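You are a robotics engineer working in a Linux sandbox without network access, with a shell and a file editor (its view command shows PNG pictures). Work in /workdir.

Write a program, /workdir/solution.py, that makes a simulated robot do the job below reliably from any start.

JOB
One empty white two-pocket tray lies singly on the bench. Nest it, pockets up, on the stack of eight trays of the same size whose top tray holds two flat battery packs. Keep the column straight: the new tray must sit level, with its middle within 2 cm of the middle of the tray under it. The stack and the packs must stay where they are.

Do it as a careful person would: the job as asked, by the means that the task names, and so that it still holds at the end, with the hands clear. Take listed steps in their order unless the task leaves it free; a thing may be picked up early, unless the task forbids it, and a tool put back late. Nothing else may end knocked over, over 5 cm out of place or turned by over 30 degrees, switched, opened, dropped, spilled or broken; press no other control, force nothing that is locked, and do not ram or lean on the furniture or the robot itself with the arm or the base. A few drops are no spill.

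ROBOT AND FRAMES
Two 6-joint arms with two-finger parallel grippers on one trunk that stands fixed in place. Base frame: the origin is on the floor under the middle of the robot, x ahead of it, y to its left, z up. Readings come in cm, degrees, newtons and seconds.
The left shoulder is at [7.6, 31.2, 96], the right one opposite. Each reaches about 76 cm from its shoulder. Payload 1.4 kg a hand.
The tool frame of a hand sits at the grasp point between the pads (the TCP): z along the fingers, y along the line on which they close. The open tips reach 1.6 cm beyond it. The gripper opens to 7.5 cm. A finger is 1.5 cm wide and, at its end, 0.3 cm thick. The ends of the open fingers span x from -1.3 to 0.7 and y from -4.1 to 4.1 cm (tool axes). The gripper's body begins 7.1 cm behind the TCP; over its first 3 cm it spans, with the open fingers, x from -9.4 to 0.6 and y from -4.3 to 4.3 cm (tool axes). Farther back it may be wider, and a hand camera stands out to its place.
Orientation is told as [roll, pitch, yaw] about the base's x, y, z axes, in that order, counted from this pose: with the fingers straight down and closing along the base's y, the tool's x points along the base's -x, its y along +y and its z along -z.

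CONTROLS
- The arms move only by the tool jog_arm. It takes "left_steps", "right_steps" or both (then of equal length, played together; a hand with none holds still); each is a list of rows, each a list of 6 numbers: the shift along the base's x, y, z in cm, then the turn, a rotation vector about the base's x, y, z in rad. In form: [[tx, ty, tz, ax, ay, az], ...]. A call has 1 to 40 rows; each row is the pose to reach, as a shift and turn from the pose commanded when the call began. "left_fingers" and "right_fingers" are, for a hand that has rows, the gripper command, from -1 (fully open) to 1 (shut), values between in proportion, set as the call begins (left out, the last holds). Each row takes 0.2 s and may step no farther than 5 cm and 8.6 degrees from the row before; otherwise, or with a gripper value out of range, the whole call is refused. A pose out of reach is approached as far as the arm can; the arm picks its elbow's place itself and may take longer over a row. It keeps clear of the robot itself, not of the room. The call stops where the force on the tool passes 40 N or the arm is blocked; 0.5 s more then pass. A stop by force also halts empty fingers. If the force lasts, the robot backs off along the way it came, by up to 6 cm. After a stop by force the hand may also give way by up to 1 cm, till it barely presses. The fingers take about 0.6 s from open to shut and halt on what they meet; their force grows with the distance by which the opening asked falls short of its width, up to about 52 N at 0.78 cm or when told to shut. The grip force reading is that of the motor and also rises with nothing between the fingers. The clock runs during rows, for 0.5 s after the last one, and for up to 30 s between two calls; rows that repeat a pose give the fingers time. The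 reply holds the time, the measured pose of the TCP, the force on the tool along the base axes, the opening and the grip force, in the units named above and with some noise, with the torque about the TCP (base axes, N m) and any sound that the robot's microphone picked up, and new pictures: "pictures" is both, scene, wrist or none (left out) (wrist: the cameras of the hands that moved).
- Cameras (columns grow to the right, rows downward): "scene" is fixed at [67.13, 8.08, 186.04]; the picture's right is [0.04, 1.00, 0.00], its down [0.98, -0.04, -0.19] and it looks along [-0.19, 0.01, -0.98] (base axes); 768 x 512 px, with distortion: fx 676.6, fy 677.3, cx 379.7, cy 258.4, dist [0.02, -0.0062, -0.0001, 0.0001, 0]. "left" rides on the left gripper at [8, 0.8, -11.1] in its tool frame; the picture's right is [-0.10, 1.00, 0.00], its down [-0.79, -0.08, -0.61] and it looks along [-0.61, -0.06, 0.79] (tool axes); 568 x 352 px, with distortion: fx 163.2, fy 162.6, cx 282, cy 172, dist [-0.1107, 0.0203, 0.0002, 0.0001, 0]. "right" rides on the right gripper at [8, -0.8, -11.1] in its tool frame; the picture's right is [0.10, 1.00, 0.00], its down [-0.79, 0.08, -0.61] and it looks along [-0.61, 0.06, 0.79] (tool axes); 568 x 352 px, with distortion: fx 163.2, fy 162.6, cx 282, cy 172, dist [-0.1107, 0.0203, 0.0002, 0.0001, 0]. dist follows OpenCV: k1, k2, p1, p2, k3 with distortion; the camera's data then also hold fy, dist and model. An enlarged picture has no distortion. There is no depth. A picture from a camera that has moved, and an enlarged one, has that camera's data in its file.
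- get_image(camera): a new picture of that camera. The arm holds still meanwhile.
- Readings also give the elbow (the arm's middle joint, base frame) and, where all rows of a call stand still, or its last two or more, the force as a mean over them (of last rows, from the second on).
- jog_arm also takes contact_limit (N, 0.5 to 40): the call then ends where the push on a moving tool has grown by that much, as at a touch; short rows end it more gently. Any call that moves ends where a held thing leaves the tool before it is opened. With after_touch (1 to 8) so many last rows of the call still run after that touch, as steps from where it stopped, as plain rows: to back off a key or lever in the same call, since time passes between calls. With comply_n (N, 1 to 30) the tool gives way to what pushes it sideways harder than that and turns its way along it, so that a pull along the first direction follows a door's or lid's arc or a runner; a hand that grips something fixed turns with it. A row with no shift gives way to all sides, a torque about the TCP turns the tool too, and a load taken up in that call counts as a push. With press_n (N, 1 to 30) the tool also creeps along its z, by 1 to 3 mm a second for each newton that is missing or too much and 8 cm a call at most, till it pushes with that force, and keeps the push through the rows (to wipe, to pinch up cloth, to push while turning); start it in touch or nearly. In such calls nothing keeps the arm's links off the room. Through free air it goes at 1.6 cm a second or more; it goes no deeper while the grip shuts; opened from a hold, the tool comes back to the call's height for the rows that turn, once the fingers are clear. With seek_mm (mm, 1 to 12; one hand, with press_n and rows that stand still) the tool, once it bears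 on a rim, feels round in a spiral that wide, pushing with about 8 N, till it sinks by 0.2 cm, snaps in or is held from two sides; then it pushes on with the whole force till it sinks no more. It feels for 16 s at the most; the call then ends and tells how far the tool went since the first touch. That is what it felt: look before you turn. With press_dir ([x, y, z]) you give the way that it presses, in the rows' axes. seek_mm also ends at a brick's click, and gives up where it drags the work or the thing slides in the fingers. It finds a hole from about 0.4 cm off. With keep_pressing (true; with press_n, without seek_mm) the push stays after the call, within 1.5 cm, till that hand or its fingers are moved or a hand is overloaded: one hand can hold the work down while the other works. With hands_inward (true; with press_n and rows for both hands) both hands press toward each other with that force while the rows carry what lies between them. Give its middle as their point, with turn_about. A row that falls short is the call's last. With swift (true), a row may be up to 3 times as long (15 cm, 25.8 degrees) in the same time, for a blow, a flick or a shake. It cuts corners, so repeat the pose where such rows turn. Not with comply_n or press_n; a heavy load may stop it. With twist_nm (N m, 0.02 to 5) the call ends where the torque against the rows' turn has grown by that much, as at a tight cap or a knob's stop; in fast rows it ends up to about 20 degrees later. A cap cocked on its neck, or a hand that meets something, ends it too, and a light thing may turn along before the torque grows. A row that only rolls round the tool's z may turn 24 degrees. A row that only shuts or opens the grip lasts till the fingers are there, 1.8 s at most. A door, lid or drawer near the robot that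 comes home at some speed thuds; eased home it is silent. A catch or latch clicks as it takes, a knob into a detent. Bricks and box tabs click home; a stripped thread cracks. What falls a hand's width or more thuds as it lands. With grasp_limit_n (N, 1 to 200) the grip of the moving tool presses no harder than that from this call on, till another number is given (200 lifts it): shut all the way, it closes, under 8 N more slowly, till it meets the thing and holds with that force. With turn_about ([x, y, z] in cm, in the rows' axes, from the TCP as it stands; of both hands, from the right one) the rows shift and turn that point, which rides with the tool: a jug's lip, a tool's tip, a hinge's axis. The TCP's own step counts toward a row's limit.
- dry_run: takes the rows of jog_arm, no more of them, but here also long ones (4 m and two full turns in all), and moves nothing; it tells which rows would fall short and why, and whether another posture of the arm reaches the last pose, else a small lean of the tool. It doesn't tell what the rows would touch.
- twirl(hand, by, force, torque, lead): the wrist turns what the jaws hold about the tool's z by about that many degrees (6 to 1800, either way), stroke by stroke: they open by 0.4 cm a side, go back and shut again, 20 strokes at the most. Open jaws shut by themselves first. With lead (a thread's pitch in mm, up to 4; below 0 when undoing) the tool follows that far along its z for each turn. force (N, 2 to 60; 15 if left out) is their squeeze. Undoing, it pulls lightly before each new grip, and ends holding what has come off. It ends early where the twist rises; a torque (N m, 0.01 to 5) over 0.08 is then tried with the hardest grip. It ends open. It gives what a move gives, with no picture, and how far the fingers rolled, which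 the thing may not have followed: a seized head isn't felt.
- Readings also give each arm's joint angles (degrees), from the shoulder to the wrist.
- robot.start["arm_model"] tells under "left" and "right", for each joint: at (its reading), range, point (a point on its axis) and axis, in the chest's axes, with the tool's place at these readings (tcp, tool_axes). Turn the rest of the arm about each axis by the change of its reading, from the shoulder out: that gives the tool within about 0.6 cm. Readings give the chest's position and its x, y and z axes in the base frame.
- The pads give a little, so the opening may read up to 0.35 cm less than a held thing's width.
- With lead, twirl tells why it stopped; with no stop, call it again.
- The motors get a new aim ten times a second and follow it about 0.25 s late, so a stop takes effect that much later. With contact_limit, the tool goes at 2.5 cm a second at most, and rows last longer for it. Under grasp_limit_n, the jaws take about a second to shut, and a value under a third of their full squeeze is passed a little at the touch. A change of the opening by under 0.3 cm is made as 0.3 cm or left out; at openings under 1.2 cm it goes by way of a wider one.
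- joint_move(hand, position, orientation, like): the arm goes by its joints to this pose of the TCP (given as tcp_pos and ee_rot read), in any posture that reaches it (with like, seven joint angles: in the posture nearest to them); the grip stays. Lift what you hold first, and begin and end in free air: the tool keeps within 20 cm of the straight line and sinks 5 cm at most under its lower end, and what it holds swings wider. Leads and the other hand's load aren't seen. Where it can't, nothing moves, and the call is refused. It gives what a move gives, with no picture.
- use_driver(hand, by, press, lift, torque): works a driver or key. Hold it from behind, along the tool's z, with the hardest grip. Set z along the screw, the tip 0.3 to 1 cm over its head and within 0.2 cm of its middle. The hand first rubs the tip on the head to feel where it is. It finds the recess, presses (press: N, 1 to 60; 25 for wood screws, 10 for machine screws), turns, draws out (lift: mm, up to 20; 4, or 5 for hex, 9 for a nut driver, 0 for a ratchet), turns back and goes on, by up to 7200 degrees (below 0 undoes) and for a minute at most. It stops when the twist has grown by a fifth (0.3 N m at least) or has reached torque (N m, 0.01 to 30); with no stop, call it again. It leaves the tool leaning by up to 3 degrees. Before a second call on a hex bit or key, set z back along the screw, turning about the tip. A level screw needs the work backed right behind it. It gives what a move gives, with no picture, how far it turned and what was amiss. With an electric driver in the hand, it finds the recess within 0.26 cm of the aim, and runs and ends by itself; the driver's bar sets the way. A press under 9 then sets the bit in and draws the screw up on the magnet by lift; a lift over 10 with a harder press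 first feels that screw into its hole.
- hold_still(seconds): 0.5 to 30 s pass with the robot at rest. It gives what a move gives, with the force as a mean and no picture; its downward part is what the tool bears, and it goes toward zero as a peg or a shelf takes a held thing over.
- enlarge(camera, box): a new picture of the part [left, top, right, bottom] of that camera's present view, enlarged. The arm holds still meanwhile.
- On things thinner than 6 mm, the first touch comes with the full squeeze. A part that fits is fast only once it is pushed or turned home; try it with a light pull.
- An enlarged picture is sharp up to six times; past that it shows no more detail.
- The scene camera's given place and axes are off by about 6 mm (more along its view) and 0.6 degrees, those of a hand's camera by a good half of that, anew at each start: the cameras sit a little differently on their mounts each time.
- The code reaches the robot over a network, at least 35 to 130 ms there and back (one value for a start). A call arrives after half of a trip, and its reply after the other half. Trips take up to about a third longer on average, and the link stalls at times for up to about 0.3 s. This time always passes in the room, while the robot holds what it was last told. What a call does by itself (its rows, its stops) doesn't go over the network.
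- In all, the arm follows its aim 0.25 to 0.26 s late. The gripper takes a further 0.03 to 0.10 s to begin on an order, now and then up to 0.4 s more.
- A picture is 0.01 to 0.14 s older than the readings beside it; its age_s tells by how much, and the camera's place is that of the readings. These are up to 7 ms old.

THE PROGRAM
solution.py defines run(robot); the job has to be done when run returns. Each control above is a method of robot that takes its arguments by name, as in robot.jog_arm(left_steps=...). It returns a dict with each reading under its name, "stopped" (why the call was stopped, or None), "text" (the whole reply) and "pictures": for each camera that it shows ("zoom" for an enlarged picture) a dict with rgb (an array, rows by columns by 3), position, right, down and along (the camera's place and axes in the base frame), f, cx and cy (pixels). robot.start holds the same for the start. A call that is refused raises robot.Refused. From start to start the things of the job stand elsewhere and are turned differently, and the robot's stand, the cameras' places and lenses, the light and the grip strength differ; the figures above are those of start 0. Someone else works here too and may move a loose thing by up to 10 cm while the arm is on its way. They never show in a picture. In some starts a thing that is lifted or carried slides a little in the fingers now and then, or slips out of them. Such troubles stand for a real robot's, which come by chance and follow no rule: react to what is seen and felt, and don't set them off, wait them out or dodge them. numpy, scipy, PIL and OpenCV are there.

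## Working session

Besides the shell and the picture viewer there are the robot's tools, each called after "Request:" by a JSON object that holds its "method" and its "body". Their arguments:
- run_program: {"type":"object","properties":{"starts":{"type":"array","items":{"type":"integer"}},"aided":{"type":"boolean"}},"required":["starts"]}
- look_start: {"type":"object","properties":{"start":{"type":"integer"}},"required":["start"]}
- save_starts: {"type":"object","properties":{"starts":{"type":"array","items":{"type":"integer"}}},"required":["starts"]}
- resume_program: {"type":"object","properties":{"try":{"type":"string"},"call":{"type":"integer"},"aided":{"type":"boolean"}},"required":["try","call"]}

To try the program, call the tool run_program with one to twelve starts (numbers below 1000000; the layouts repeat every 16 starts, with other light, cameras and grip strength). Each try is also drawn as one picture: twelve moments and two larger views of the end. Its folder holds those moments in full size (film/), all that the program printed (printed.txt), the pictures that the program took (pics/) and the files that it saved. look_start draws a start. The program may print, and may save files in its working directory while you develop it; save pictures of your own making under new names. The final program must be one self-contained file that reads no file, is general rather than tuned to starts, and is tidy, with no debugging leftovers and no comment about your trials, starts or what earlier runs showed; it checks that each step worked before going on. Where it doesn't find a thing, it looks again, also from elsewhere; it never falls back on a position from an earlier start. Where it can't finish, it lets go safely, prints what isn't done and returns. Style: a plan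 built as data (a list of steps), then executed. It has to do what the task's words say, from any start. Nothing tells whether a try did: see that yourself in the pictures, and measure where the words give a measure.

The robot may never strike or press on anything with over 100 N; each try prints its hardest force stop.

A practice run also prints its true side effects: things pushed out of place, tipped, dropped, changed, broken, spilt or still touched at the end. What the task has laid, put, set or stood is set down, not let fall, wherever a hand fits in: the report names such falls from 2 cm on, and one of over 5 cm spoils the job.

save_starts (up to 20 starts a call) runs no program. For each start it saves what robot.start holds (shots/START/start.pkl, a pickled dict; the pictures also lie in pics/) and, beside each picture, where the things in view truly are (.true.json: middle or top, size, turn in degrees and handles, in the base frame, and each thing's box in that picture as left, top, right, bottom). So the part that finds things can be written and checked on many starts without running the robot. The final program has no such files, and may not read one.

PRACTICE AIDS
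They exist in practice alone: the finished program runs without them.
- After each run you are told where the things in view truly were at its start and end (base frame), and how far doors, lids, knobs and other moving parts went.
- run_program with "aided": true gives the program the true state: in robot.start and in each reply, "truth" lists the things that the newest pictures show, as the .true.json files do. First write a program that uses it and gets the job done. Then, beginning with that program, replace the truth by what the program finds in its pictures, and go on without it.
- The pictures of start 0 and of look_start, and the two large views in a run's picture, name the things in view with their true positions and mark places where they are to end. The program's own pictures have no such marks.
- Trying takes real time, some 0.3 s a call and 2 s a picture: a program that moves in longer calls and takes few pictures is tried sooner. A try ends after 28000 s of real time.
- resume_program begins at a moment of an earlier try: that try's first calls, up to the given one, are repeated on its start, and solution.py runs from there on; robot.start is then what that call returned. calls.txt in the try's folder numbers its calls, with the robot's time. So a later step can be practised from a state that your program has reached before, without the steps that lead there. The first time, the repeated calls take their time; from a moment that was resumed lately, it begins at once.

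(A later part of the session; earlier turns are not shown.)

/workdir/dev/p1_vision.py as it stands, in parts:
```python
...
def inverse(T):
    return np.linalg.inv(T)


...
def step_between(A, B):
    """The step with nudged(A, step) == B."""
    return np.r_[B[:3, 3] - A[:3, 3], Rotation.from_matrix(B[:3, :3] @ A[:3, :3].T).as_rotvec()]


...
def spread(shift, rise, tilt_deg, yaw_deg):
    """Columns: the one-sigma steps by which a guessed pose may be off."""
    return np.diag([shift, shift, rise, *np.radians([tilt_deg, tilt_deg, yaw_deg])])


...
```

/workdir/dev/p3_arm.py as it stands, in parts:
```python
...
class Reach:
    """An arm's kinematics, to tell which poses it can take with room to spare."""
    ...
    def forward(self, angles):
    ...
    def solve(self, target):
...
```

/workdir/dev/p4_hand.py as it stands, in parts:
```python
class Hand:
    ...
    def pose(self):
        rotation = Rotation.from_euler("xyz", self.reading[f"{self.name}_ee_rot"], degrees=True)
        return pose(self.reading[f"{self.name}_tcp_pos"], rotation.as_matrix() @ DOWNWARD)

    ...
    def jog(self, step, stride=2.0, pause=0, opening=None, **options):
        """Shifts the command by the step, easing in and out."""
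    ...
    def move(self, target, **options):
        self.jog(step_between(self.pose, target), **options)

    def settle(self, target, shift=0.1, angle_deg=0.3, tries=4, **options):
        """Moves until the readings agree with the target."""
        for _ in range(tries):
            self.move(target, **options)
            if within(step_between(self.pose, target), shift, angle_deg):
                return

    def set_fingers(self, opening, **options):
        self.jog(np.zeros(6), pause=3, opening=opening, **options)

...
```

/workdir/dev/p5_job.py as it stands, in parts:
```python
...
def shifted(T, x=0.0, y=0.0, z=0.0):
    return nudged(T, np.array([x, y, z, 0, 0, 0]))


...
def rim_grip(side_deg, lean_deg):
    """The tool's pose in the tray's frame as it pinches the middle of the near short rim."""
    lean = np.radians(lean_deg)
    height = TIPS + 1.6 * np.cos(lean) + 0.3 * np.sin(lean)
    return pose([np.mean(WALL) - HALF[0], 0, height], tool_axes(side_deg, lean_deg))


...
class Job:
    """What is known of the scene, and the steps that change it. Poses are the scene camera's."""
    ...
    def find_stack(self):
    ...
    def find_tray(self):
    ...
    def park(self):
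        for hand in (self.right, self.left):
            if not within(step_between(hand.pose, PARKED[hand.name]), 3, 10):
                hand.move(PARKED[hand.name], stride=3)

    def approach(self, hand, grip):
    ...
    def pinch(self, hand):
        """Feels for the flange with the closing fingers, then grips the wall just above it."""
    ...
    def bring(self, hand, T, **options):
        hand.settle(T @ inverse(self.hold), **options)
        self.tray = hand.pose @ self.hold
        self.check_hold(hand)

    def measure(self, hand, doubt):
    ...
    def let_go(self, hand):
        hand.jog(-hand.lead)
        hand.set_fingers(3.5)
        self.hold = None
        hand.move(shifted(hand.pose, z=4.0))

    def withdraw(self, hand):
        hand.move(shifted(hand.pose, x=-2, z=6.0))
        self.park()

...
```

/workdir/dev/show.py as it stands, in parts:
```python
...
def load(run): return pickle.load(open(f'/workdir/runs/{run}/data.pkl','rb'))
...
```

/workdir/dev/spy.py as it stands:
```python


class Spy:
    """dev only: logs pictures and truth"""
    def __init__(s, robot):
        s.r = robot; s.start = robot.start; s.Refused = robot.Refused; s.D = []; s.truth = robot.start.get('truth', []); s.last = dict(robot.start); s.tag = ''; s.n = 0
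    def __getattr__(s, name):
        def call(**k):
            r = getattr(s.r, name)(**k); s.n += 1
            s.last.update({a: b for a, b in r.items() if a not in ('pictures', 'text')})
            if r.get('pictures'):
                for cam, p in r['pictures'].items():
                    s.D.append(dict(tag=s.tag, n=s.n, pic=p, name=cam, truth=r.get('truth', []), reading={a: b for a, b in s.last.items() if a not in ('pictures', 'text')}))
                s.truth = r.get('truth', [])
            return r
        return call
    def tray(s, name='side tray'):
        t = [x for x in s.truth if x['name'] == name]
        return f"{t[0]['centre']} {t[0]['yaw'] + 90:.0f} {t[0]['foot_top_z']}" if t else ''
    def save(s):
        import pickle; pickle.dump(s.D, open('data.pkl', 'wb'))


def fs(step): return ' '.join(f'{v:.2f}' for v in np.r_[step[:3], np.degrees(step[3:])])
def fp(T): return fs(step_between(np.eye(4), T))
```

Request:
{"method": "run_program", "body": {"starts": [11,0], "aided": true}}

```text
start 11: the program ran to its end; ended at 243 s after 235 calls; force stops 0; side effects: none; picture: runs/011_start11/film.png
truly, at the start (base frame, cm): side tray middle [57.9, 20.5, 76.8], turned -90.0 degrees; left tray middle [65.4, -18.7, 85.9], turned -92.0 degrees; plain battery pack middle [54.6, -17.1, 85.7], turned -92.0 degrees; laid tape strip middle [58.4, -22.5, 86.0], turned -92.0 degrees; lead of pack b one zero two middle [60.7, -24.8, 85.6], turned to -0.8 degrees (shut 0.0, open 90.0); battery tray middle [65.4, -18.7, 84.6], turned -92.0 degrees; battery tray middle [65.3, -18.7, 83.3], turned -92.0 degrees; battery tray middle [65.4, -18.7, 82.0], turned -92.0 degrees; battery tray middle [65.3, -18.7, 80.7], turned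 -92.0 degrees
truly, at the end (base frame, cm): side tray middle [65.7, -18.6, 87.4], turned -92.0 degrees; left tray middle [65.4, -18.7, 85.9], turned -92.0 degrees; plain battery pack middle [54.6, -17.1, 85.7], turned -92.0 degrees; laid tape strip middle [58.4, -22.5, 86.0], turned -92.0 degrees
truly, parts that move: lead of pack b one zero two turns from 0 (shut) to 90 (open) degrees: -0.8 at the start, -0.9 to -0.8 on the way, -0.9 at the end; lead of pack b one zero one turns from 0 (shut) to 90 (open) degrees: -0.8 at the start, -0.9 to -0.8 on the way, -0.9 at the end
stage -6.17 29.47 -9.34 -0.45 -0.11 0.00
lean 36
END 46 0.29 0.10 0.17 -0.01 -0.75 0.09 [65.7, -18.6, 87.4] -2 [86.4, 88.5]

start 0: the program ran to its end; ended at 297 s after 214 calls; force stops 0; side effects: side tray was dropped, not set down; picture: runs/011_start0/film.png
truly, at the start (base frame, cm): side tray middle [60.7, 27.2, 76.8], turned -90.0 degrees; left tray middle [55.4, -18.7, 85.9], turned -92.0 degrees; plain battery pack middle [44.6, -17.1, 85.7], turned -92.0 degrees; laid tape strip middle [48.4, -22.5, 86.0], turned -92.0 degrees; lead of pack b one zero two middle [50.7, -24.8, 85.6], turned to -0.8 degrees (shut 0.0, open 90.0); battery tray middle [55.4, -18.7, 84.6], turned -92.0 degrees; battery tray middle [55.3, -18.7, 83.3], turned -92.0 degrees; battery tray middle [55.4, -18.7, 82.0], turned -92.0 degrees; battery tray middle [55.3, -18.7, 80.7], turned -92.0 degrees; battery tray middle [55.2, -18.7, 79.4], turned -91.0 degrees; battery tray middle [55.2, -18.7, 78.1], turned -92.0 degrees; battery tray middle [55.2, -18.7, 76.8], turned -92.0 degrees; plain battery pack middle [61.0, -19.3, 85.7], turned -92.0 degrees; laid tape strip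 middle [64.8, -24.6, 86.0], turned -92.0 degrees
truly, at the end (base frame, cm): side tray middle [49.2, 17.2, 76.8], turned -91.0 degrees; left tray middle [55.4, -18.7, 85.9], turned -92.0 degrees; laid tape strip middle [48.4, -22.5, 86.0], turned -92.0 degrees; plain battery pack middle [44.6, -17.1, 85.7], turned -92.0 degrees; lead of pack b one zero two middle [50.7, -24.8, 85.6], turned to -0.8 degrees (shut 0.0, open 90.0); battery tray middle [55.4, -18.7, 84.6], turned -92.0 degrees; battery tray middle [55.3, -18.7, 83.3], turned -92.0 degrees; battery tray middle [55.4, -18.7, 82.0], turned -92.0 degrees; large tray middle [57.9, -48.1, 79.5], turned -88.0 degrees; battery tray middle [55.3, -18.7, 80.7], turned -92.0 degrees; large battery tray middle [57.8, -48.0, 78.1], turned -87.0 degrees; battery tray middle [55.2, -18.7, 79.4], turned -91.0 degrees; large battery tray middle [57.7, -48.0, 76.8], turned -87.0 degrees; battery tray middle [55.2, -18.7, 78.1], turned -92.0 degrees
truly, parts that move: lead of pack b one zero two turns from 0 (shut) to 90 (open) degrees: -0.8 at the start, -0.8 to -0.8 on the way, -0.8 at the end
stage -5.96 29.49 -9.07 -0.09 0.71 -0.00
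lean 30
SETBACK the tray is not where it was seen
lean 36
SETBACK the right arm was stopped: stopped in row 6 (right hand): the held thing left the tool; the commanded pose is now the measured one
lean 30
SETBACK the right arm was stopped: stopped in row 1 (right hand): the held thing left the tool; the commanded pose is now the measured one
lean 36
SETBACK the right arm was stopped: stopped in row 6 (right hand): the held thing left the tool; the commanded pose is now the measured one
lean 30
SETBACK the right arm was stopped: stopped in row 6 (right hand): the held thing left the tool; the commanded pose is now the measured one
```

```bash
cd /workdir; head -c 600 runs/011_start0/calls.txt; echo; python3 - <<'E'
import pickle,numpy as np
D=pickle.load(open('runs/011_start0/data.pkl','rb'))
for d in D:
    t=[x for x in d['truth'] if x['name']=='side tray']; r=d['reading']
    print(d['n'],d['name'],round(r['time']),r['right_tcp_pos'],r['right_gripper_width'],[(x['centre'],x['yaw'],x['foot_top_z']) for x in t])
E
grep -n -i "left the tool" runs/011_start0/calls.txt | cut -c1-250; ls runs/011_start0 runs/011_start0/film
```

```text
1 2.8 s jog_arm
2 3.8 s jog_arm
3 3.9 s get_image
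4 4.8 s enlarge
5 5.8 s enlarge
6 6.1 s get_image
7 11.0 s jog_arm
8 11.8 s jog_arm
9 11.9 s get_image
10 13.5 s jog_arm
11 14.3 s jog_arm
12 14.4 s get_image
13 16.1 s jog_arm
14 16.9 s jog_arm
15 17.7 s jog_arm
16 18.5 s jog_arm
17 21.3 s jog_arm
18 23.1 s jog_arm
19 23.9 s jog_arm
20 24.7 s jog_arm
21 25.5 s jog_arm
22 26.3 s jog_arm
23 28.6 s jog_arm
24 30.2 s jog_arm
25 31.0 s jog_arm
26 31.8 s jog_arm
27 32.6 s jog_arm
28 33.4 s jog_arm
29 35.8 s jog_arm
30 37.8 s jog_arm
31 38.6 s jog_arm
32 39.4 s jog_arm
33 40.2 s jog_arm
34 42.6 s jog
3 scene 4 [21.78, -38.07, 101.87] 7.49 [([60.7, 27.2, 76.8], -90.0, [76.0, 77.7])]
4 zoom 4 [21.78, -38.07, 101.87] 7.49 [([60.7, 27.2, 76.8], -90.0, [76.0, 77.7])]
5 zoom 4 [21.78, -38.07, 101.87] 7.49 [([60.7, 27.2, 76.8], -90.0, [76.0, 77.7])]
6 scene 4 [21.78, -38.07, 101.87] 7.49 [([60.7, 27.2, 76.8], -90.0, [76.0, 77.7])]
9 left 12 [21.78, -38.07, 101.87] 7.49 [([60.7, 27.2, 76.8], -90.0, [76.0, 77.7])]
12 left 14 [21.78, -38.06, 101.87] 7.49 [([60.7, 27.2, 76.8], -90.0, [76.0, 77.7])]
48 scene 60 [21.79, -38.06, 101.87] 7.49 [([50.9, 10.9, 76.8], -92.0, [76.0, 77.7])]
51 right 68 [36.34, 11.17, 88.55] 4.0 [([50.9, 10.9, 76.8], -92.0, [76.0, 77.7])]
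54 right 71 [34.78, 12.59, 81.72] 4.0 [([55.1, 14.9, 76.8], -92.0, [76.0, 77.7])]
59 scene 80 [22.06, -37.57, 102.96] 3.49 [([55.1, 14.9, 76.8], -92.0, [76.0, 77.7])]
62 right 88 [40.41, 15.24, 89.02] 4.0 [([55.1, 14.9, 76.8], -92.0, [76.0, 77.7])]
65 right 90 [38.88, 16.58, 81.29] 4.0 [([55.1, 14.9, 76.8], -92.0, [76.0, 77.7])]
103 scene 141 [21.83, -37.67, 101.35] 3.49 [([54.2, 15.3, 76.8], -91.0, [76.0, 77.7])]
106 right 149 [39.38, 15.23, 88.66] 4.0 [([54.2, 15.3, 76.8], -91.0, [76.0, 77.7])]
109 right 152 [38.04, 16.77, 81.58] 4.0 [([54.2, 15.3, 76.8], -91.0, [76.0, 77.7])]
146 scene 199 [21.94, -37.59, 103.03] 3.49 [([54.2, 15.4, 76.8], -91.0, [76.0, 77.7])]
149 right 207 [39.43, 15.45, 88.89] 4.0 [([54.2, 15.4, 76.8], -91.0, [76.0, 77.7])]
152 right 209 [38.1, 16.76, 81.34] 4.0 [([54.2, 15.4, 76.8], -91.0, [76.0, 77.7])]
189 scene 258 [21.81, -37.7, 101.24] 3.49 [([50.8, 16.5, 76.8], -91.0, [76.0, 77.7])]
192 right 267 [36.09, 16.46, 88.62] 4.0 [([50.8, 16.5, 76.8], -91.0, [76.0, 77.7])]
195 right 270 [34.54, 18.05, 81.77] 4.0 [([50.8, 16.5, 76.8], -91.0, [76.0, 77.7])]
runs/011_start0:
calls.txt
data.pkl
film
film.png
pics
printed.txt
solution.py

runs/011_start0/film:
00_0s.png
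01_17s.png
02_36s.png
03_60s.png
04_79s.png
05_99s.png
06_116s.png
07_141s.png
08_177s.png
09_209s.png
10_247s.png
11_297s.png
```

View /workdir/runs/011_start0/film.png

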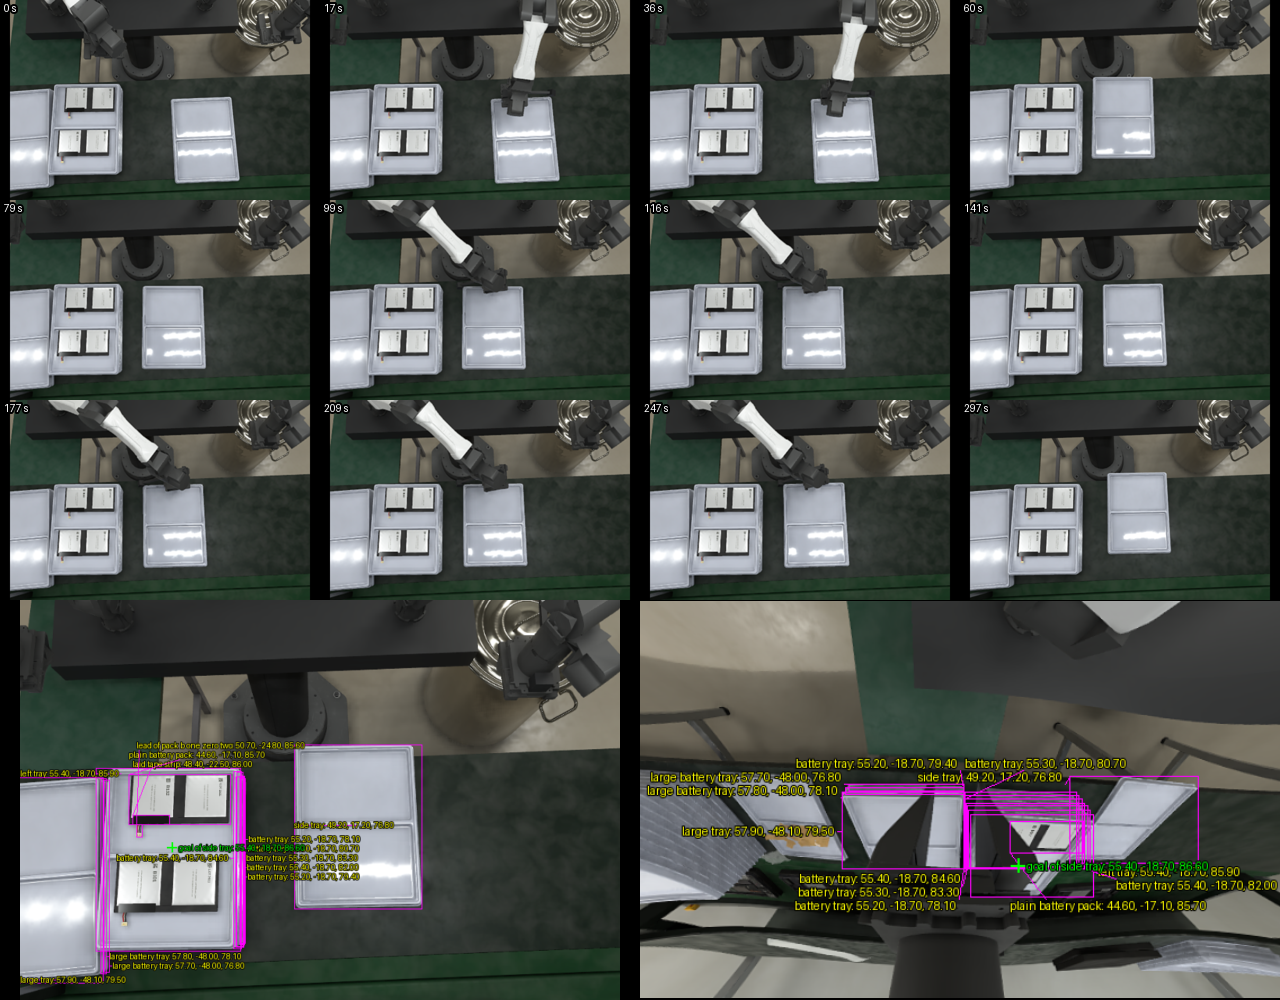

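```bash
cd /workdir/dev; cat > e8.py <<'E'

def note(*a): pass

def run(robot):
    robot = Spy(robot); j = Job(robot); L, R = j.left, j.right
    try:
        j.park(); j.find_stack()
        for lean, dz in ((0, 0), (0, -.35), (30, 0), (30, -.35), (15, 0)):
            for k in range(3):
                try:
                    j.find_tray(); g = rim_grip(-90, lean); j.approach(L, g); j.pinch(L); break
                except Setback as e:
                    print('SETBACK', e); L.set_fingers(3.5); L.move(shifted(L.pose, z=4)); j.withdraw(L)
            if dz:
                L.set_fingers(3); L.settle(shifted(L.pose, z=dz), shift=.08); L.set_fingers(0); j.hold = inverse(L.pose) @ j.tray
            L.set_fingers(0, grasp_limit_n=200); at = L.pose; out = f'lean {lean} dz {dz}:'
            try:
                j.measure(L, spread(.5, .5, 1, 1)); G = j.hold; start = j.tray
                j.bring(L, shifted(start, z=1.8), tries=2)
                for F in (200, 40, 30, 24, 18, 13):
                    L.jog(np.zeros(6), pause=14, opening=0, grasp_limit_n=F); j.tray = L.pose @ j.hold; j.measure(L, spread(.4, .5, 2, 1))
                    d = step_between(L.pose @ G, j.tray)
                    out += f" | {L.reading['left_grasp_force']:.0f}N w{L.opening} r{np.degrees(d[3]):.1f} p{np.degrees(d[4]):.1f} z{d[2]:.2f}"
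                    if np.degrees(d[4]) > 2.5: break
                L.settle(at)
            except Setback as e: out += ' ' + str(e)[:70]
            print(out); j.let_go(L); j.withdraw(L)
    finally:
        robot.save()
E
cat p1_vision.py p2_search.py p3_arm.py p4_hand.py spy.py p5_job.py e8.py > ../solution.py
python3 - <<'E'
import pickle,numpy as np
exec(open('p1_vision.py').read()+open('p3_arm.py').read())
log,model=pickle.load(open('../runs/011_start11/log.pkl','rb'))
R=Reach(model['right'],pose([0,0,96])); R.low-=.2;R.high+=.2
def q(T):
    a=R.solve(T)
    for i in range(3):
        P,J=R.forward(a); a=a+np.linalg.solve(J,step_between(P,T))
    return np.degrees(a)
c0,p0=log[0][1:3]; qc0=q(c0); qp0=q(p0)
np.set_printoptions(precision=2,suppress=True,linewidth=200,formatter={'float':lambda v:f'{v:5.2f}'})
print('q',qp0)
for i,(tag,c,p,ja) in enumerate(log):
    if (tag in('ax0','ax1') and i%2==0) or tag in('up','down','wait','start'):
        d=step_between(p0,p); print(f'{tag:5}',step_between(c0,c)[:3],np.r_[d[:3],np.degrees(d[3:])],'dq',q(p)-qp0,'lead',q(c)-q(p))
E
```

```text
q [ 5.96 41.60 62.21 76.09 52.86 -83.74]
start [ 0.00  0.00  0.00] [ 0.00  0.00  0.00  0.00  0.00  0.00] dq [ 0.00  0.00  0.00  0.00  0.00  0.00] lead [-0.34  0.53 -1.26 -0.12 -0.81 -0.98]
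ax0   [ 0.20  0.00  0.00] [ 0.23  0.03 -0.07  0.00  0.00  0.00] dq [ 0.01  0.68 -0.99  0.31  0.00  0.01] lead [-0.37  0.45 -1.29  0.02 -0.81 -1.02]
ax0   [ 0.40  0.00  0.00] [ 0.50  0.04  0.02 -0.00 -0.08  0.04] dq [-0.01  1.42 -2.46  1.01  0.01 -0.06] lead [-0.38  0.32 -0.87 -0.22 -0.82 -0.98]
ax0   [ 0.60  0.00  0.00] [ 0.62  0.01  0.01  0.00  0.00  0.00] dq [-0.07  1.86 -3.19  1.39 -0.00 -0.09] lead [-0.35  0.50 -1.21 -0.14 -0.81 -0.99]
ax0   [ 0.40  0.00  0.00] [ 0.61 -0.02  0.02 -0.00 -0.00  0.10] dq [-0.10  1.89 -3.28  1.54 -0.00 -0.26] lead [-0.29 -0.15 -0.05 -0.76 -0.81 -0.79]
ax0   [ 0.20  0.00  0.00] [ 0.34 -0.07 -0.27  0.02  0.48  0.06] dq [-0.16  1.63 -2.13  1.15 -0.06 -0.27] lead [-0.21 -0.50 -0.15 -0.82 -0.74 -0.74]
ax0   [ 0.00  0.00  0.00] [ 0.16 -0.09 -0.60 -0.06  0.96  0.12] dq [-0.15  1.71 -1.52  0.98 -0.03 -0.33] lead [-0.20 -1.19  0.27 -1.09 -0.77 -0.65]
ax0   [-0.20  0.00  0.00] [ 0.04 -0.08 -0.66 -0.07  0.80  0.10] dq [-0.11  1.15 -0.44  0.25 -0.01 -0.26] lead [-0.21 -1.22  0.19 -0.80 -0.80 -0.69]
ax0   [-0.40  0.00  0.00] [-0.19 -0.07 -0.73 -0.07  0.72  0.14] dq [-0.06  0.42  0.97 -0.51  0.00 -0.25] lead [-0.23 -1.06 -0.24 -0.46 -0.81 -0.66]
ax0   [-0.60  0.00  0.00] [-0.33 -0.15 -0.68 -0.07  0.72  0.04] dq [-0.15 -0.04  1.63 -0.72  0.00 -0.23] lead [-0.12 -1.18  0.06 -0.66 -0.81 -0.65]
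ax0   [-0.40  0.00  0.00] [-0.34 -0.11 -0.70 -0.07  0.80  0.10] dq [-0.10  0.06  1.52 -0.62 -0.01 -0.25] lead [-0.19 -0.70 -0.79 -0.35 -0.80 -0.67]
ax0   [-0.20  0.00  0.00] [-0.13 -0.07 -0.42  0.01  0.40  0.10] dq [-0.09  0.17  0.69 -0.32 -0.05 -0.24] lead [-0.23 -0.23 -0.94 -0.23 -0.75 -0.71]
ax0   [ 0.00  0.00  0.00] [ 0.02 -0.09 -0.15  0.00  0.08  0.06] dq [-0.12  0.20  0.01  0.01 -0.01 -0.23] lead [-0.22  0.33 -1.27 -0.12 -0.80 -0.76]
ax1   [ 0.00  0.20  0.00] [ 0.13  0.02 -0.06  0.10 -0.08  0.14] dq [-0.02  0.37 -0.46  0.13 -0.09 -0.20] lead [-0.07  0.15 -0.76 -0.45 -0.71 -0.46]
ax1   [ 0.00  0.40  0.00] [ 0.18  0.11  0.03  0.09 -0.24  0.22] dq [ 0.09  0.37 -0.68  0.16 -0.07 -0.16] lead [ 0.07  0.13 -0.53 -0.69 -0.73 -0.18]
ax1   [ 0.00  0.60  0.00] [ 0.12  0.20  0.05  0.10 -0.08  0.14] dq [ 0.21  0.33 -0.65  0.18 -0.09  0.09] lead [ 0.21  0.16 -0.54 -0.91 -0.70 -0.11]
ax1   [ 0.00  0.40  0.00] [ 0.12  0.16  0.05  0.10 -0.08  0.04] dq [ 0.16  0.27 -0.54  0.10 -0.09  0.15] lead [ 0.01  0.23 -0.66 -0.63 -0.71 -0.49]
ax1   [ 0.00  0.20  0.00] [ 0.16  0.06  0.04  0.10 -0.08 -0.06] dq [ 0.02  0.33 -0.63  0.14 -0.09  0.10] lead [-0.11  0.18 -0.60 -0.47 -0.71 -0.77]
ax1   [ 0.00  0.00  0.00] [ 0.19  0.01  0.02  0.10 -0.08 -0.06] dq [-0.04  0.42 -0.74  0.21 -0.09  0.02] lead [-0.30  0.11 -0.52 -0.33 -0.72 -1.00]
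ax1   [ 0.00 -0.20  0.00] [ 0.19 -0.07  0.03  0.10 -0.16  0.08] dq [-0.14  0.42 -0.76  0.34 -0.08 -0.28] lead [-0.45  0.13 -0.53 -0.24 -0.73 -1.03]
ax1   [ 0.00 -0.40  0.00] [ 0.18 -0.36  0.04 -0.00 -0.16  0.08] dq [-0.47  0.41 -0.80  0.65  0.02 -0.69] lead [-0.38  0.15 -0.52 -0.34 -0.83 -0.93]
ax1   [ 0.00 -0.60  0.00] [ 0.10 -0.50  0.04 -0.00 -0.08  0.04] dq [-0.65  0.26 -0.54  0.72  0.01 -0.86] lead [-0.46  0.33 -0.83 -0.19 -0.83 -1.09]
ax1   [ 0.00 -0.40  0.00] [ 0.12 -0.46  0.04 -0.00  0.00  0.20] dq [-0.60  0.51 -0.96  1.05  0.00 -1.00] lead [-0.25  0.06 -0.37 -0.74 -0.82 -0.62]
ax1   [ 0.00 -0.20  0.00] [ 0.10 -0.37  0.03 -0.00  0.00  0.30] dq [-0.48  0.51 -0.93  1.01  0.00 -0.98] lead [-0.11  0.04 -0.36 -0.92 -0.81 -0.32]
ax1   [ 0.00  0.00  0.00] [ 0.07 -0.31  0.05 -0.00  0.00  0.30] dq [-0.40  0.41 -0.81  0.93  0.00 -0.88] lead [ 0.06  0.11 -0.44 -1.05 -0.81 -0.10]
up    [ 0.00  0.00  1.50] [ 0.16 -0.19  0.86  0.23  0.63 -0.52] dq [-0.37  0.98 -3.54  3.05 -0.29  0.19] lead [ 0.03 -0.26 -1.46  0.39 -0.52 -1.17]
wait  [ 0.00  0.00  1.50] [ 0.16 -0.19  0.85  0.23  0.63 -0.52] dq [-0.37  0.98 -3.51  3.02 -0.29  0.19] lead [ 0.03 -0.26 -1.49  0.41 -0.52 -1.17]
down  [ 0.00  0.00  0.00] [ 0.15 -0.17 -0.33  0.32  0.55 -0.48] dq [-0.37  0.80 -0.51  0.14 -0.38  0.13] lead [ 0.03 -0.28 -0.75 -0.25 -0.43 -1.11]
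wait  [ 0.00  0.00  0.00] [ 0.15 -0.18 -0.33  0.32  0.55 -0.48] dq [-0.39  0.80 -0.51  0.15 -0.38  0.11] lead [ 0.04 -0.28 -0.75 -0.26 -0.43 -1.10]
up    [ 0.00  0.00  1.50] [ 0.04 -0.13  1.05  0.53  0.78 -0.10] dq [-0.39  1.08 -4.05  3.91 -0.60 -0.37] lead [ 0.04 -0.36 -0.95 -0.48 -0.20 -0.61]
wait  [ 0.00  0.00  1.50] [ 0.04 -0.15  1.04  0.53  0.78 -0.20] dq [-0.41  1.02 -3.92  3.79 -0.60 -0.28] lead [ 0.07 -0.29 -1.08 -0.36 -0.20 -0.70]
down  [ 0.00  0.00  0.00] [ 0.27 -0.10 -0.01  0.60  0.06 -0.24] dq [-0.38  0.71 -1.03  0.42 -0.61 -0.17] lead [ 0.04 -0.19 -0.23 -0.54 -0.20 -0.81]
wait  [ 0.00  0.00  0.00] [ 0.24 -0.12 -0.04  0.51  0.14 -0.18] dq [-0.37  0.76 -1.07  0.54 -0.52 -0.24] lead [ 0.03 -0.24 -0.18 -0.66 -0.29 -0.74]
up    [ 0.00  0.00  1.50] [ 0.13 -0.16  1.01  0.52  0.54 -0.18] dq [-0.42  1.01 -3.85  3.51 -0.57 -0.31] lead [ 0.08 -0.28 -1.15 -0.08 -0.24 -0.67]
wait  [ 0.00  0.00  1.50] [ 0.13 -0.16  1.03  0.52  0.54 -0.18] dq [-0.42  1.01 -3.90  3.56 -0.57 -0.31] lead [ 0.08 -0.29 -1.10 -0.13 -0.24 -0.67]
down  [ 0.00  0.00  0.00] [ 0.28 -0.16  0.02  0.60  0.06 -0.24] dq [-0.46  0.75 -1.16  0.57 -0.61 -0.27] lead [ 0.11 -0.22 -0.10 -0.69 -0.20 -0.71]
wait  [ 0.00  0.00  0.00] [ 0.24 -0.15 -0.05  0.51  0.14 -0.28] dq [-0.41  0.70 -0.94  0.43 -0.52 -0.16] lead [ 0.07 -0.18 -0.31 -0.54 -0.29 -0.82]
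```

Request:
{"method": "run_program", "body": {"starts": [0,5], "aided": true}}

```text
start 0: the program ran to its end; ended at 410 s after 282 calls; force stops 0; side effects: none; picture: runs/012_start0/film.png
truly, at the start (base frame, cm): side tray middle [60.7, 27.2, 76.8], turned -90.0 degrees; left tray middle [55.4, -18.7, 85.9], turned -92.0 degrees; plain battery pack middle [44.6, -17.1, 85.7], turned -92.0 degrees; laid tape strip middle [48.4, -22.5, 86.0], turned -92.0 degrees; lead of pack b one zero two middle [50.7, -24.8, 85.6], turned to -0.8 degrees (shut 0.0, open 90.0); battery tray middle [55.4, -18.7, 84.6], turned -92.0 degrees; battery tray middle [55.3, -18.7, 83.3], turned -92.0 degrees; battery tray middle [55.4, -18.7, 82.0], turned -92.0 degrees; battery tray middle [55.3, -18.7, 80.7], turned -92.0 degrees; battery tray middle [55.2, -18.7, 79.4], turned -91.0 degrees; battery tray middle [55.2, -18.7, 78.1], turned -92.0 degrees; battery tray middle [55.2, -18.7, 76.8], turned -92.0 degrees; plain battery pack middle [61.0, -19.3, 85.7], turned -92.0 degrees; laid tape strip middle [64.8, -24.6, 86.0], turned -92.0 degrees
truly, at the end (base frame, cm): side tray middle [61.6, 26.7, 76.8], turned -91.0 degrees; left tray middle [55.4, -18.7, 85.9], turned -92.0 degrees; laid tape strip middle [48.4, -22.5, 86.0], turned -92.0 degrees; plain battery pack middle [44.6, -17.1, 85.7], turned -92.0 degrees; lead of pack b one zero two middle [50.7, -24.8, 85.6], turned to -0.8 degrees (shut 0.0, open 90.0); battery tray middle [55.4, -18.7, 84.6], turned -92.0 degrees; battery tray middle [55.3, -18.7, 83.3], turned -92.0 degrees; battery tray middle [55.4, -18.7, 82.0], turned -92.0 degrees; large tray middle [57.9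, -48.1, 79.5], turned -88.0 degrees; battery tray middle [55.3, -18.7, 80.7], turned -92.0 degrees; large battery tray middle [57.8, -48.0, 78.1], turned -87.0 degrees; battery tray middle [55.2, -18.7, 79.4], turned -91.0 degrees
truly, parts that move: lead of pack b one zero two turns from 0 (shut) to 90 (open) degrees: -0.8 at the start, -0.8 to -0.8 on the way, -0.8 at the end
lean 0 dz 0: | 37N w0.86 r-0.1 p0.9 z-0.25 | 38N w0.86 r-0.0 p1.0 z-0.30 | 39N w0.86 r-0.0 p1.1 z-0.33 | 39N w0.86 r-0.0 p1.1 z-0.35 | 38N w0.86 r-0.1 p1.2 z-0.37 | 38N w0.86 r-0.1 p1.3 z-0.38
lean 0 dz -0.35: | 53N w1.12 r-0.2 p-0.6 z0.13 | 52N w1.12 r-0.2 p-0.6 z0.12 | 32N w1.15 r-0.1 p-0.4 z0.05 | 27N w1.15 r-0.1 p-0.4 z0.04 | 17N w1.15 r-0.2 p0.1 z-0.08 | 16N w1.15 r-0.2 p0.2 z-0.10
lean 30 dz 0: | 36N w0.83 r-0.1 p0.5 z-0.14 | 40N w0.83 r-0.0 p0.8 z-0.20 | 40N w0.83 r-0.0 p0.9 z-0.23 | 41N w0.83 r-0.1 p1.0 z-0.25 | 41N w0.83 r-0.1 p1.1 z-0.28 | 40N w0.83 r-0.1 p1.2 z-0.30
lean 30 dz -0.35: | 52N w1.12 r-0.0 p-0.3 z-0.01 | 53N w1.12 r0.1 p-0.2 z-0.02 | 32N w1.12 r-0.0 p-0.2 z0.01 | 26N w1.15 r0.0 p-0.2 z0.02 | 16N w1.15 r0.0 p-0.1 z-0.05 | 17N w1.15 r0.0 p-0.0 z-0.06
lean 15 dz 0: | 37N w0.83 r-0.1 p0.7 z-0.22 | 37N w0.83 r-0.1 p0.9 z-0.24 | 37N w0.83 r-0.1 p1.0 z-0.27 | 36N w0.83 r-0.1 p1.1 z-0.30 | 37N w0.83 r-0.1 p1.2 z-0.32 | 37N w0.83 r-0.1 p1.3 z-0.34

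start 5: the program ran to its end; ended at 369 s after 262 calls; force stops 0; side effects: none; picture: runs/012_start5/film.png
truly, at the start (base frame, cm): side tray middle [44.7, 19.7, 76.8], turned -90.0 degrees; left tray middle [50.4, -18.7, 85.9], turned -92.0 degrees; plain battery pack middle [39.6, -17.1, 85.7], turned -92.0 degrees; laid tape strip middle [43.4, -22.5, 86.0], turned -92.0 degrees; lead of pack b one zero two middle [45.7, -24.8, 85.6], turned to -0.8 degrees (shut 0.0, open 90.0); battery tray middle [50.4, -18.7, 84.6], turned -92.0 degrees; battery tray middle [50.3, -18.7, 83.3], turned -92.0 degrees; battery tray middle [50.4, -18.7, 82.0], turned -92.0 degrees; battery tray middle [50.3, -18.7, 80.7], turned -92.0 degrees; battery tray middle [50.2, -18.7, 79.4], turned -91.0 degrees; battery tray middle [50.2, -18.7, 78.1], turned -92.0 degrees; battery tray middle [50.2, -18.7, 76.8], turned -92.0 degrees; plain battery pack middle [56.0, -19.3, 85.7], turned -92.0 degrees; laid tape strip middle [59.8, -24.6, 86.0], turned -92.0 degrees; lead of pack b one zero one middle [62.0, -26.9, 85.6], turned to -0.8 degrees (shut 0.0, open 90.0)
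truly, at the end (base frame, cm): side tray middle [45.1, 18.8, 76.8], turned -93.0 degrees; left tray middle [50.4, -18.7, 85.9], turned -92.0 degrees; laid tape strip middle [43.4, -22.5, 86.0], turned -92.0 degrees; lead of pack b one zero two middle [45.7, -24.8, 85.6], turned to -0.8 degrees (shut 0.0, open 90.0); plain battery pack middle [39.6, -17.1, 85.7], turned -92.0 degrees; battery tray middle [50.4, -18.7, 84.6], turned -92.0 degrees; battery tray middle [50.3, -18.7, 83.3], turned -92.0 degrees; large tray middle [52.9, -48.1, 79.5], turned -88.0 degrees; battery tray middle [50.4, -18.7, 82.0], turned -92.0 degrees; large battery tray middle [52.8, -48.0, 78.1], turned -87.0 degrees; battery tray middle [50.3, -18.7, 80.7], turned -92.0 degrees; large battery tray middle [52.7, -48.0, 76.8], turned -87.0 degrees; battery tray middle [50.2, -18.7, 79.4], turned -91.0 degrees; battery tray middle [50.2, -18.7, 78.1], turned -92.0 degrees; plain battery pack middle [56.0, -19.3, 85.7], turned -92.0 degrees; battery tray middle [50.2, -18.7, 76.8], turned -92.0 degrees
truly, parts that move: lead of pack b one zero two turns from 0 (shut) to 90 (open) degrees: -0.8 at the start, -0.8 to -0.8 on the way, -0.8 at the end; lead of pack b one zero one turns from 0 (shut) to 90 (open) degrees: -0.8 at the start, -0.8 to -0.8 on the way, -0.8 at the end
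lean 0 dz 0: | 34N w0.87 r0.0 p0.3 z-0.09 | 37N w0.85 r0.1 p0.4 z-0.14 | 37N w0.85 r0.0 p0.5 z-0.17 | 37N w0.85 r0.0 p0.6 z-0.19 | 38N w0.85 r0.0 p0.7 z-0.21 | 37N w0.85 r0.0 p0.8 z-0.24
lean 0 dz -0.35: | 33N w0.87 r-0.0 p0.1 z-0.08 | 37N w0.87 r-0.1 p0.2 z-0.10 | 36N w0.87 r-0.1 p0.3 z-0.12 | 37N w0.87 r-0.1 p0.4 z-0.14 | 37N w0.87 r-0.1 p0.4 z-0.16 | 37N w0.87 r-0.1 p0.5 z-0.18
lean 30 dz 0: | 34N w0.87 r-0.0 p0.1 z-0.07 | 36N w0.85 r-0.0 p0.2 z-0.10 | 37N w0.85 r-0.0 p0.3 z-0.12 | 37N w0.85 r-0.0 p0.3 z-0.14 | 37N w0.85 r-0.0 p0.4 z-0.16 | 38N w0.85 r-0.0 p0.4 z-0.17
lean 30 dz -0.35: | 50N w1.1 r0.1 p0.0 z-0.05 | 50N w1.1 r0.1 p0.0 z-0.06 | 30N w1.12 r0.1 p0.1 z-0.07 | 26N w1.12 r0.1 p0.2 z-0.10 | 21N w1.14 r0.0 p0.6 z-0.19 | 17N w1.16 r0.1 p1.3 z-0.35
lean 15 dz 0: | 31N w0.83 r-0.0 p0.7 z-0.20 | 38N w0.83 r-0.0 p0.8 z-0.24 | 38N w0.83 r-0.0 p0.9 z-0.26 | 38N w0.83 r-0.0 p0.9 z-0.29 | 38N w0.83 r-0.0 p1.0 z-0.31 | 38N w0.83 r-0.0 p1.1 z-0.33
```

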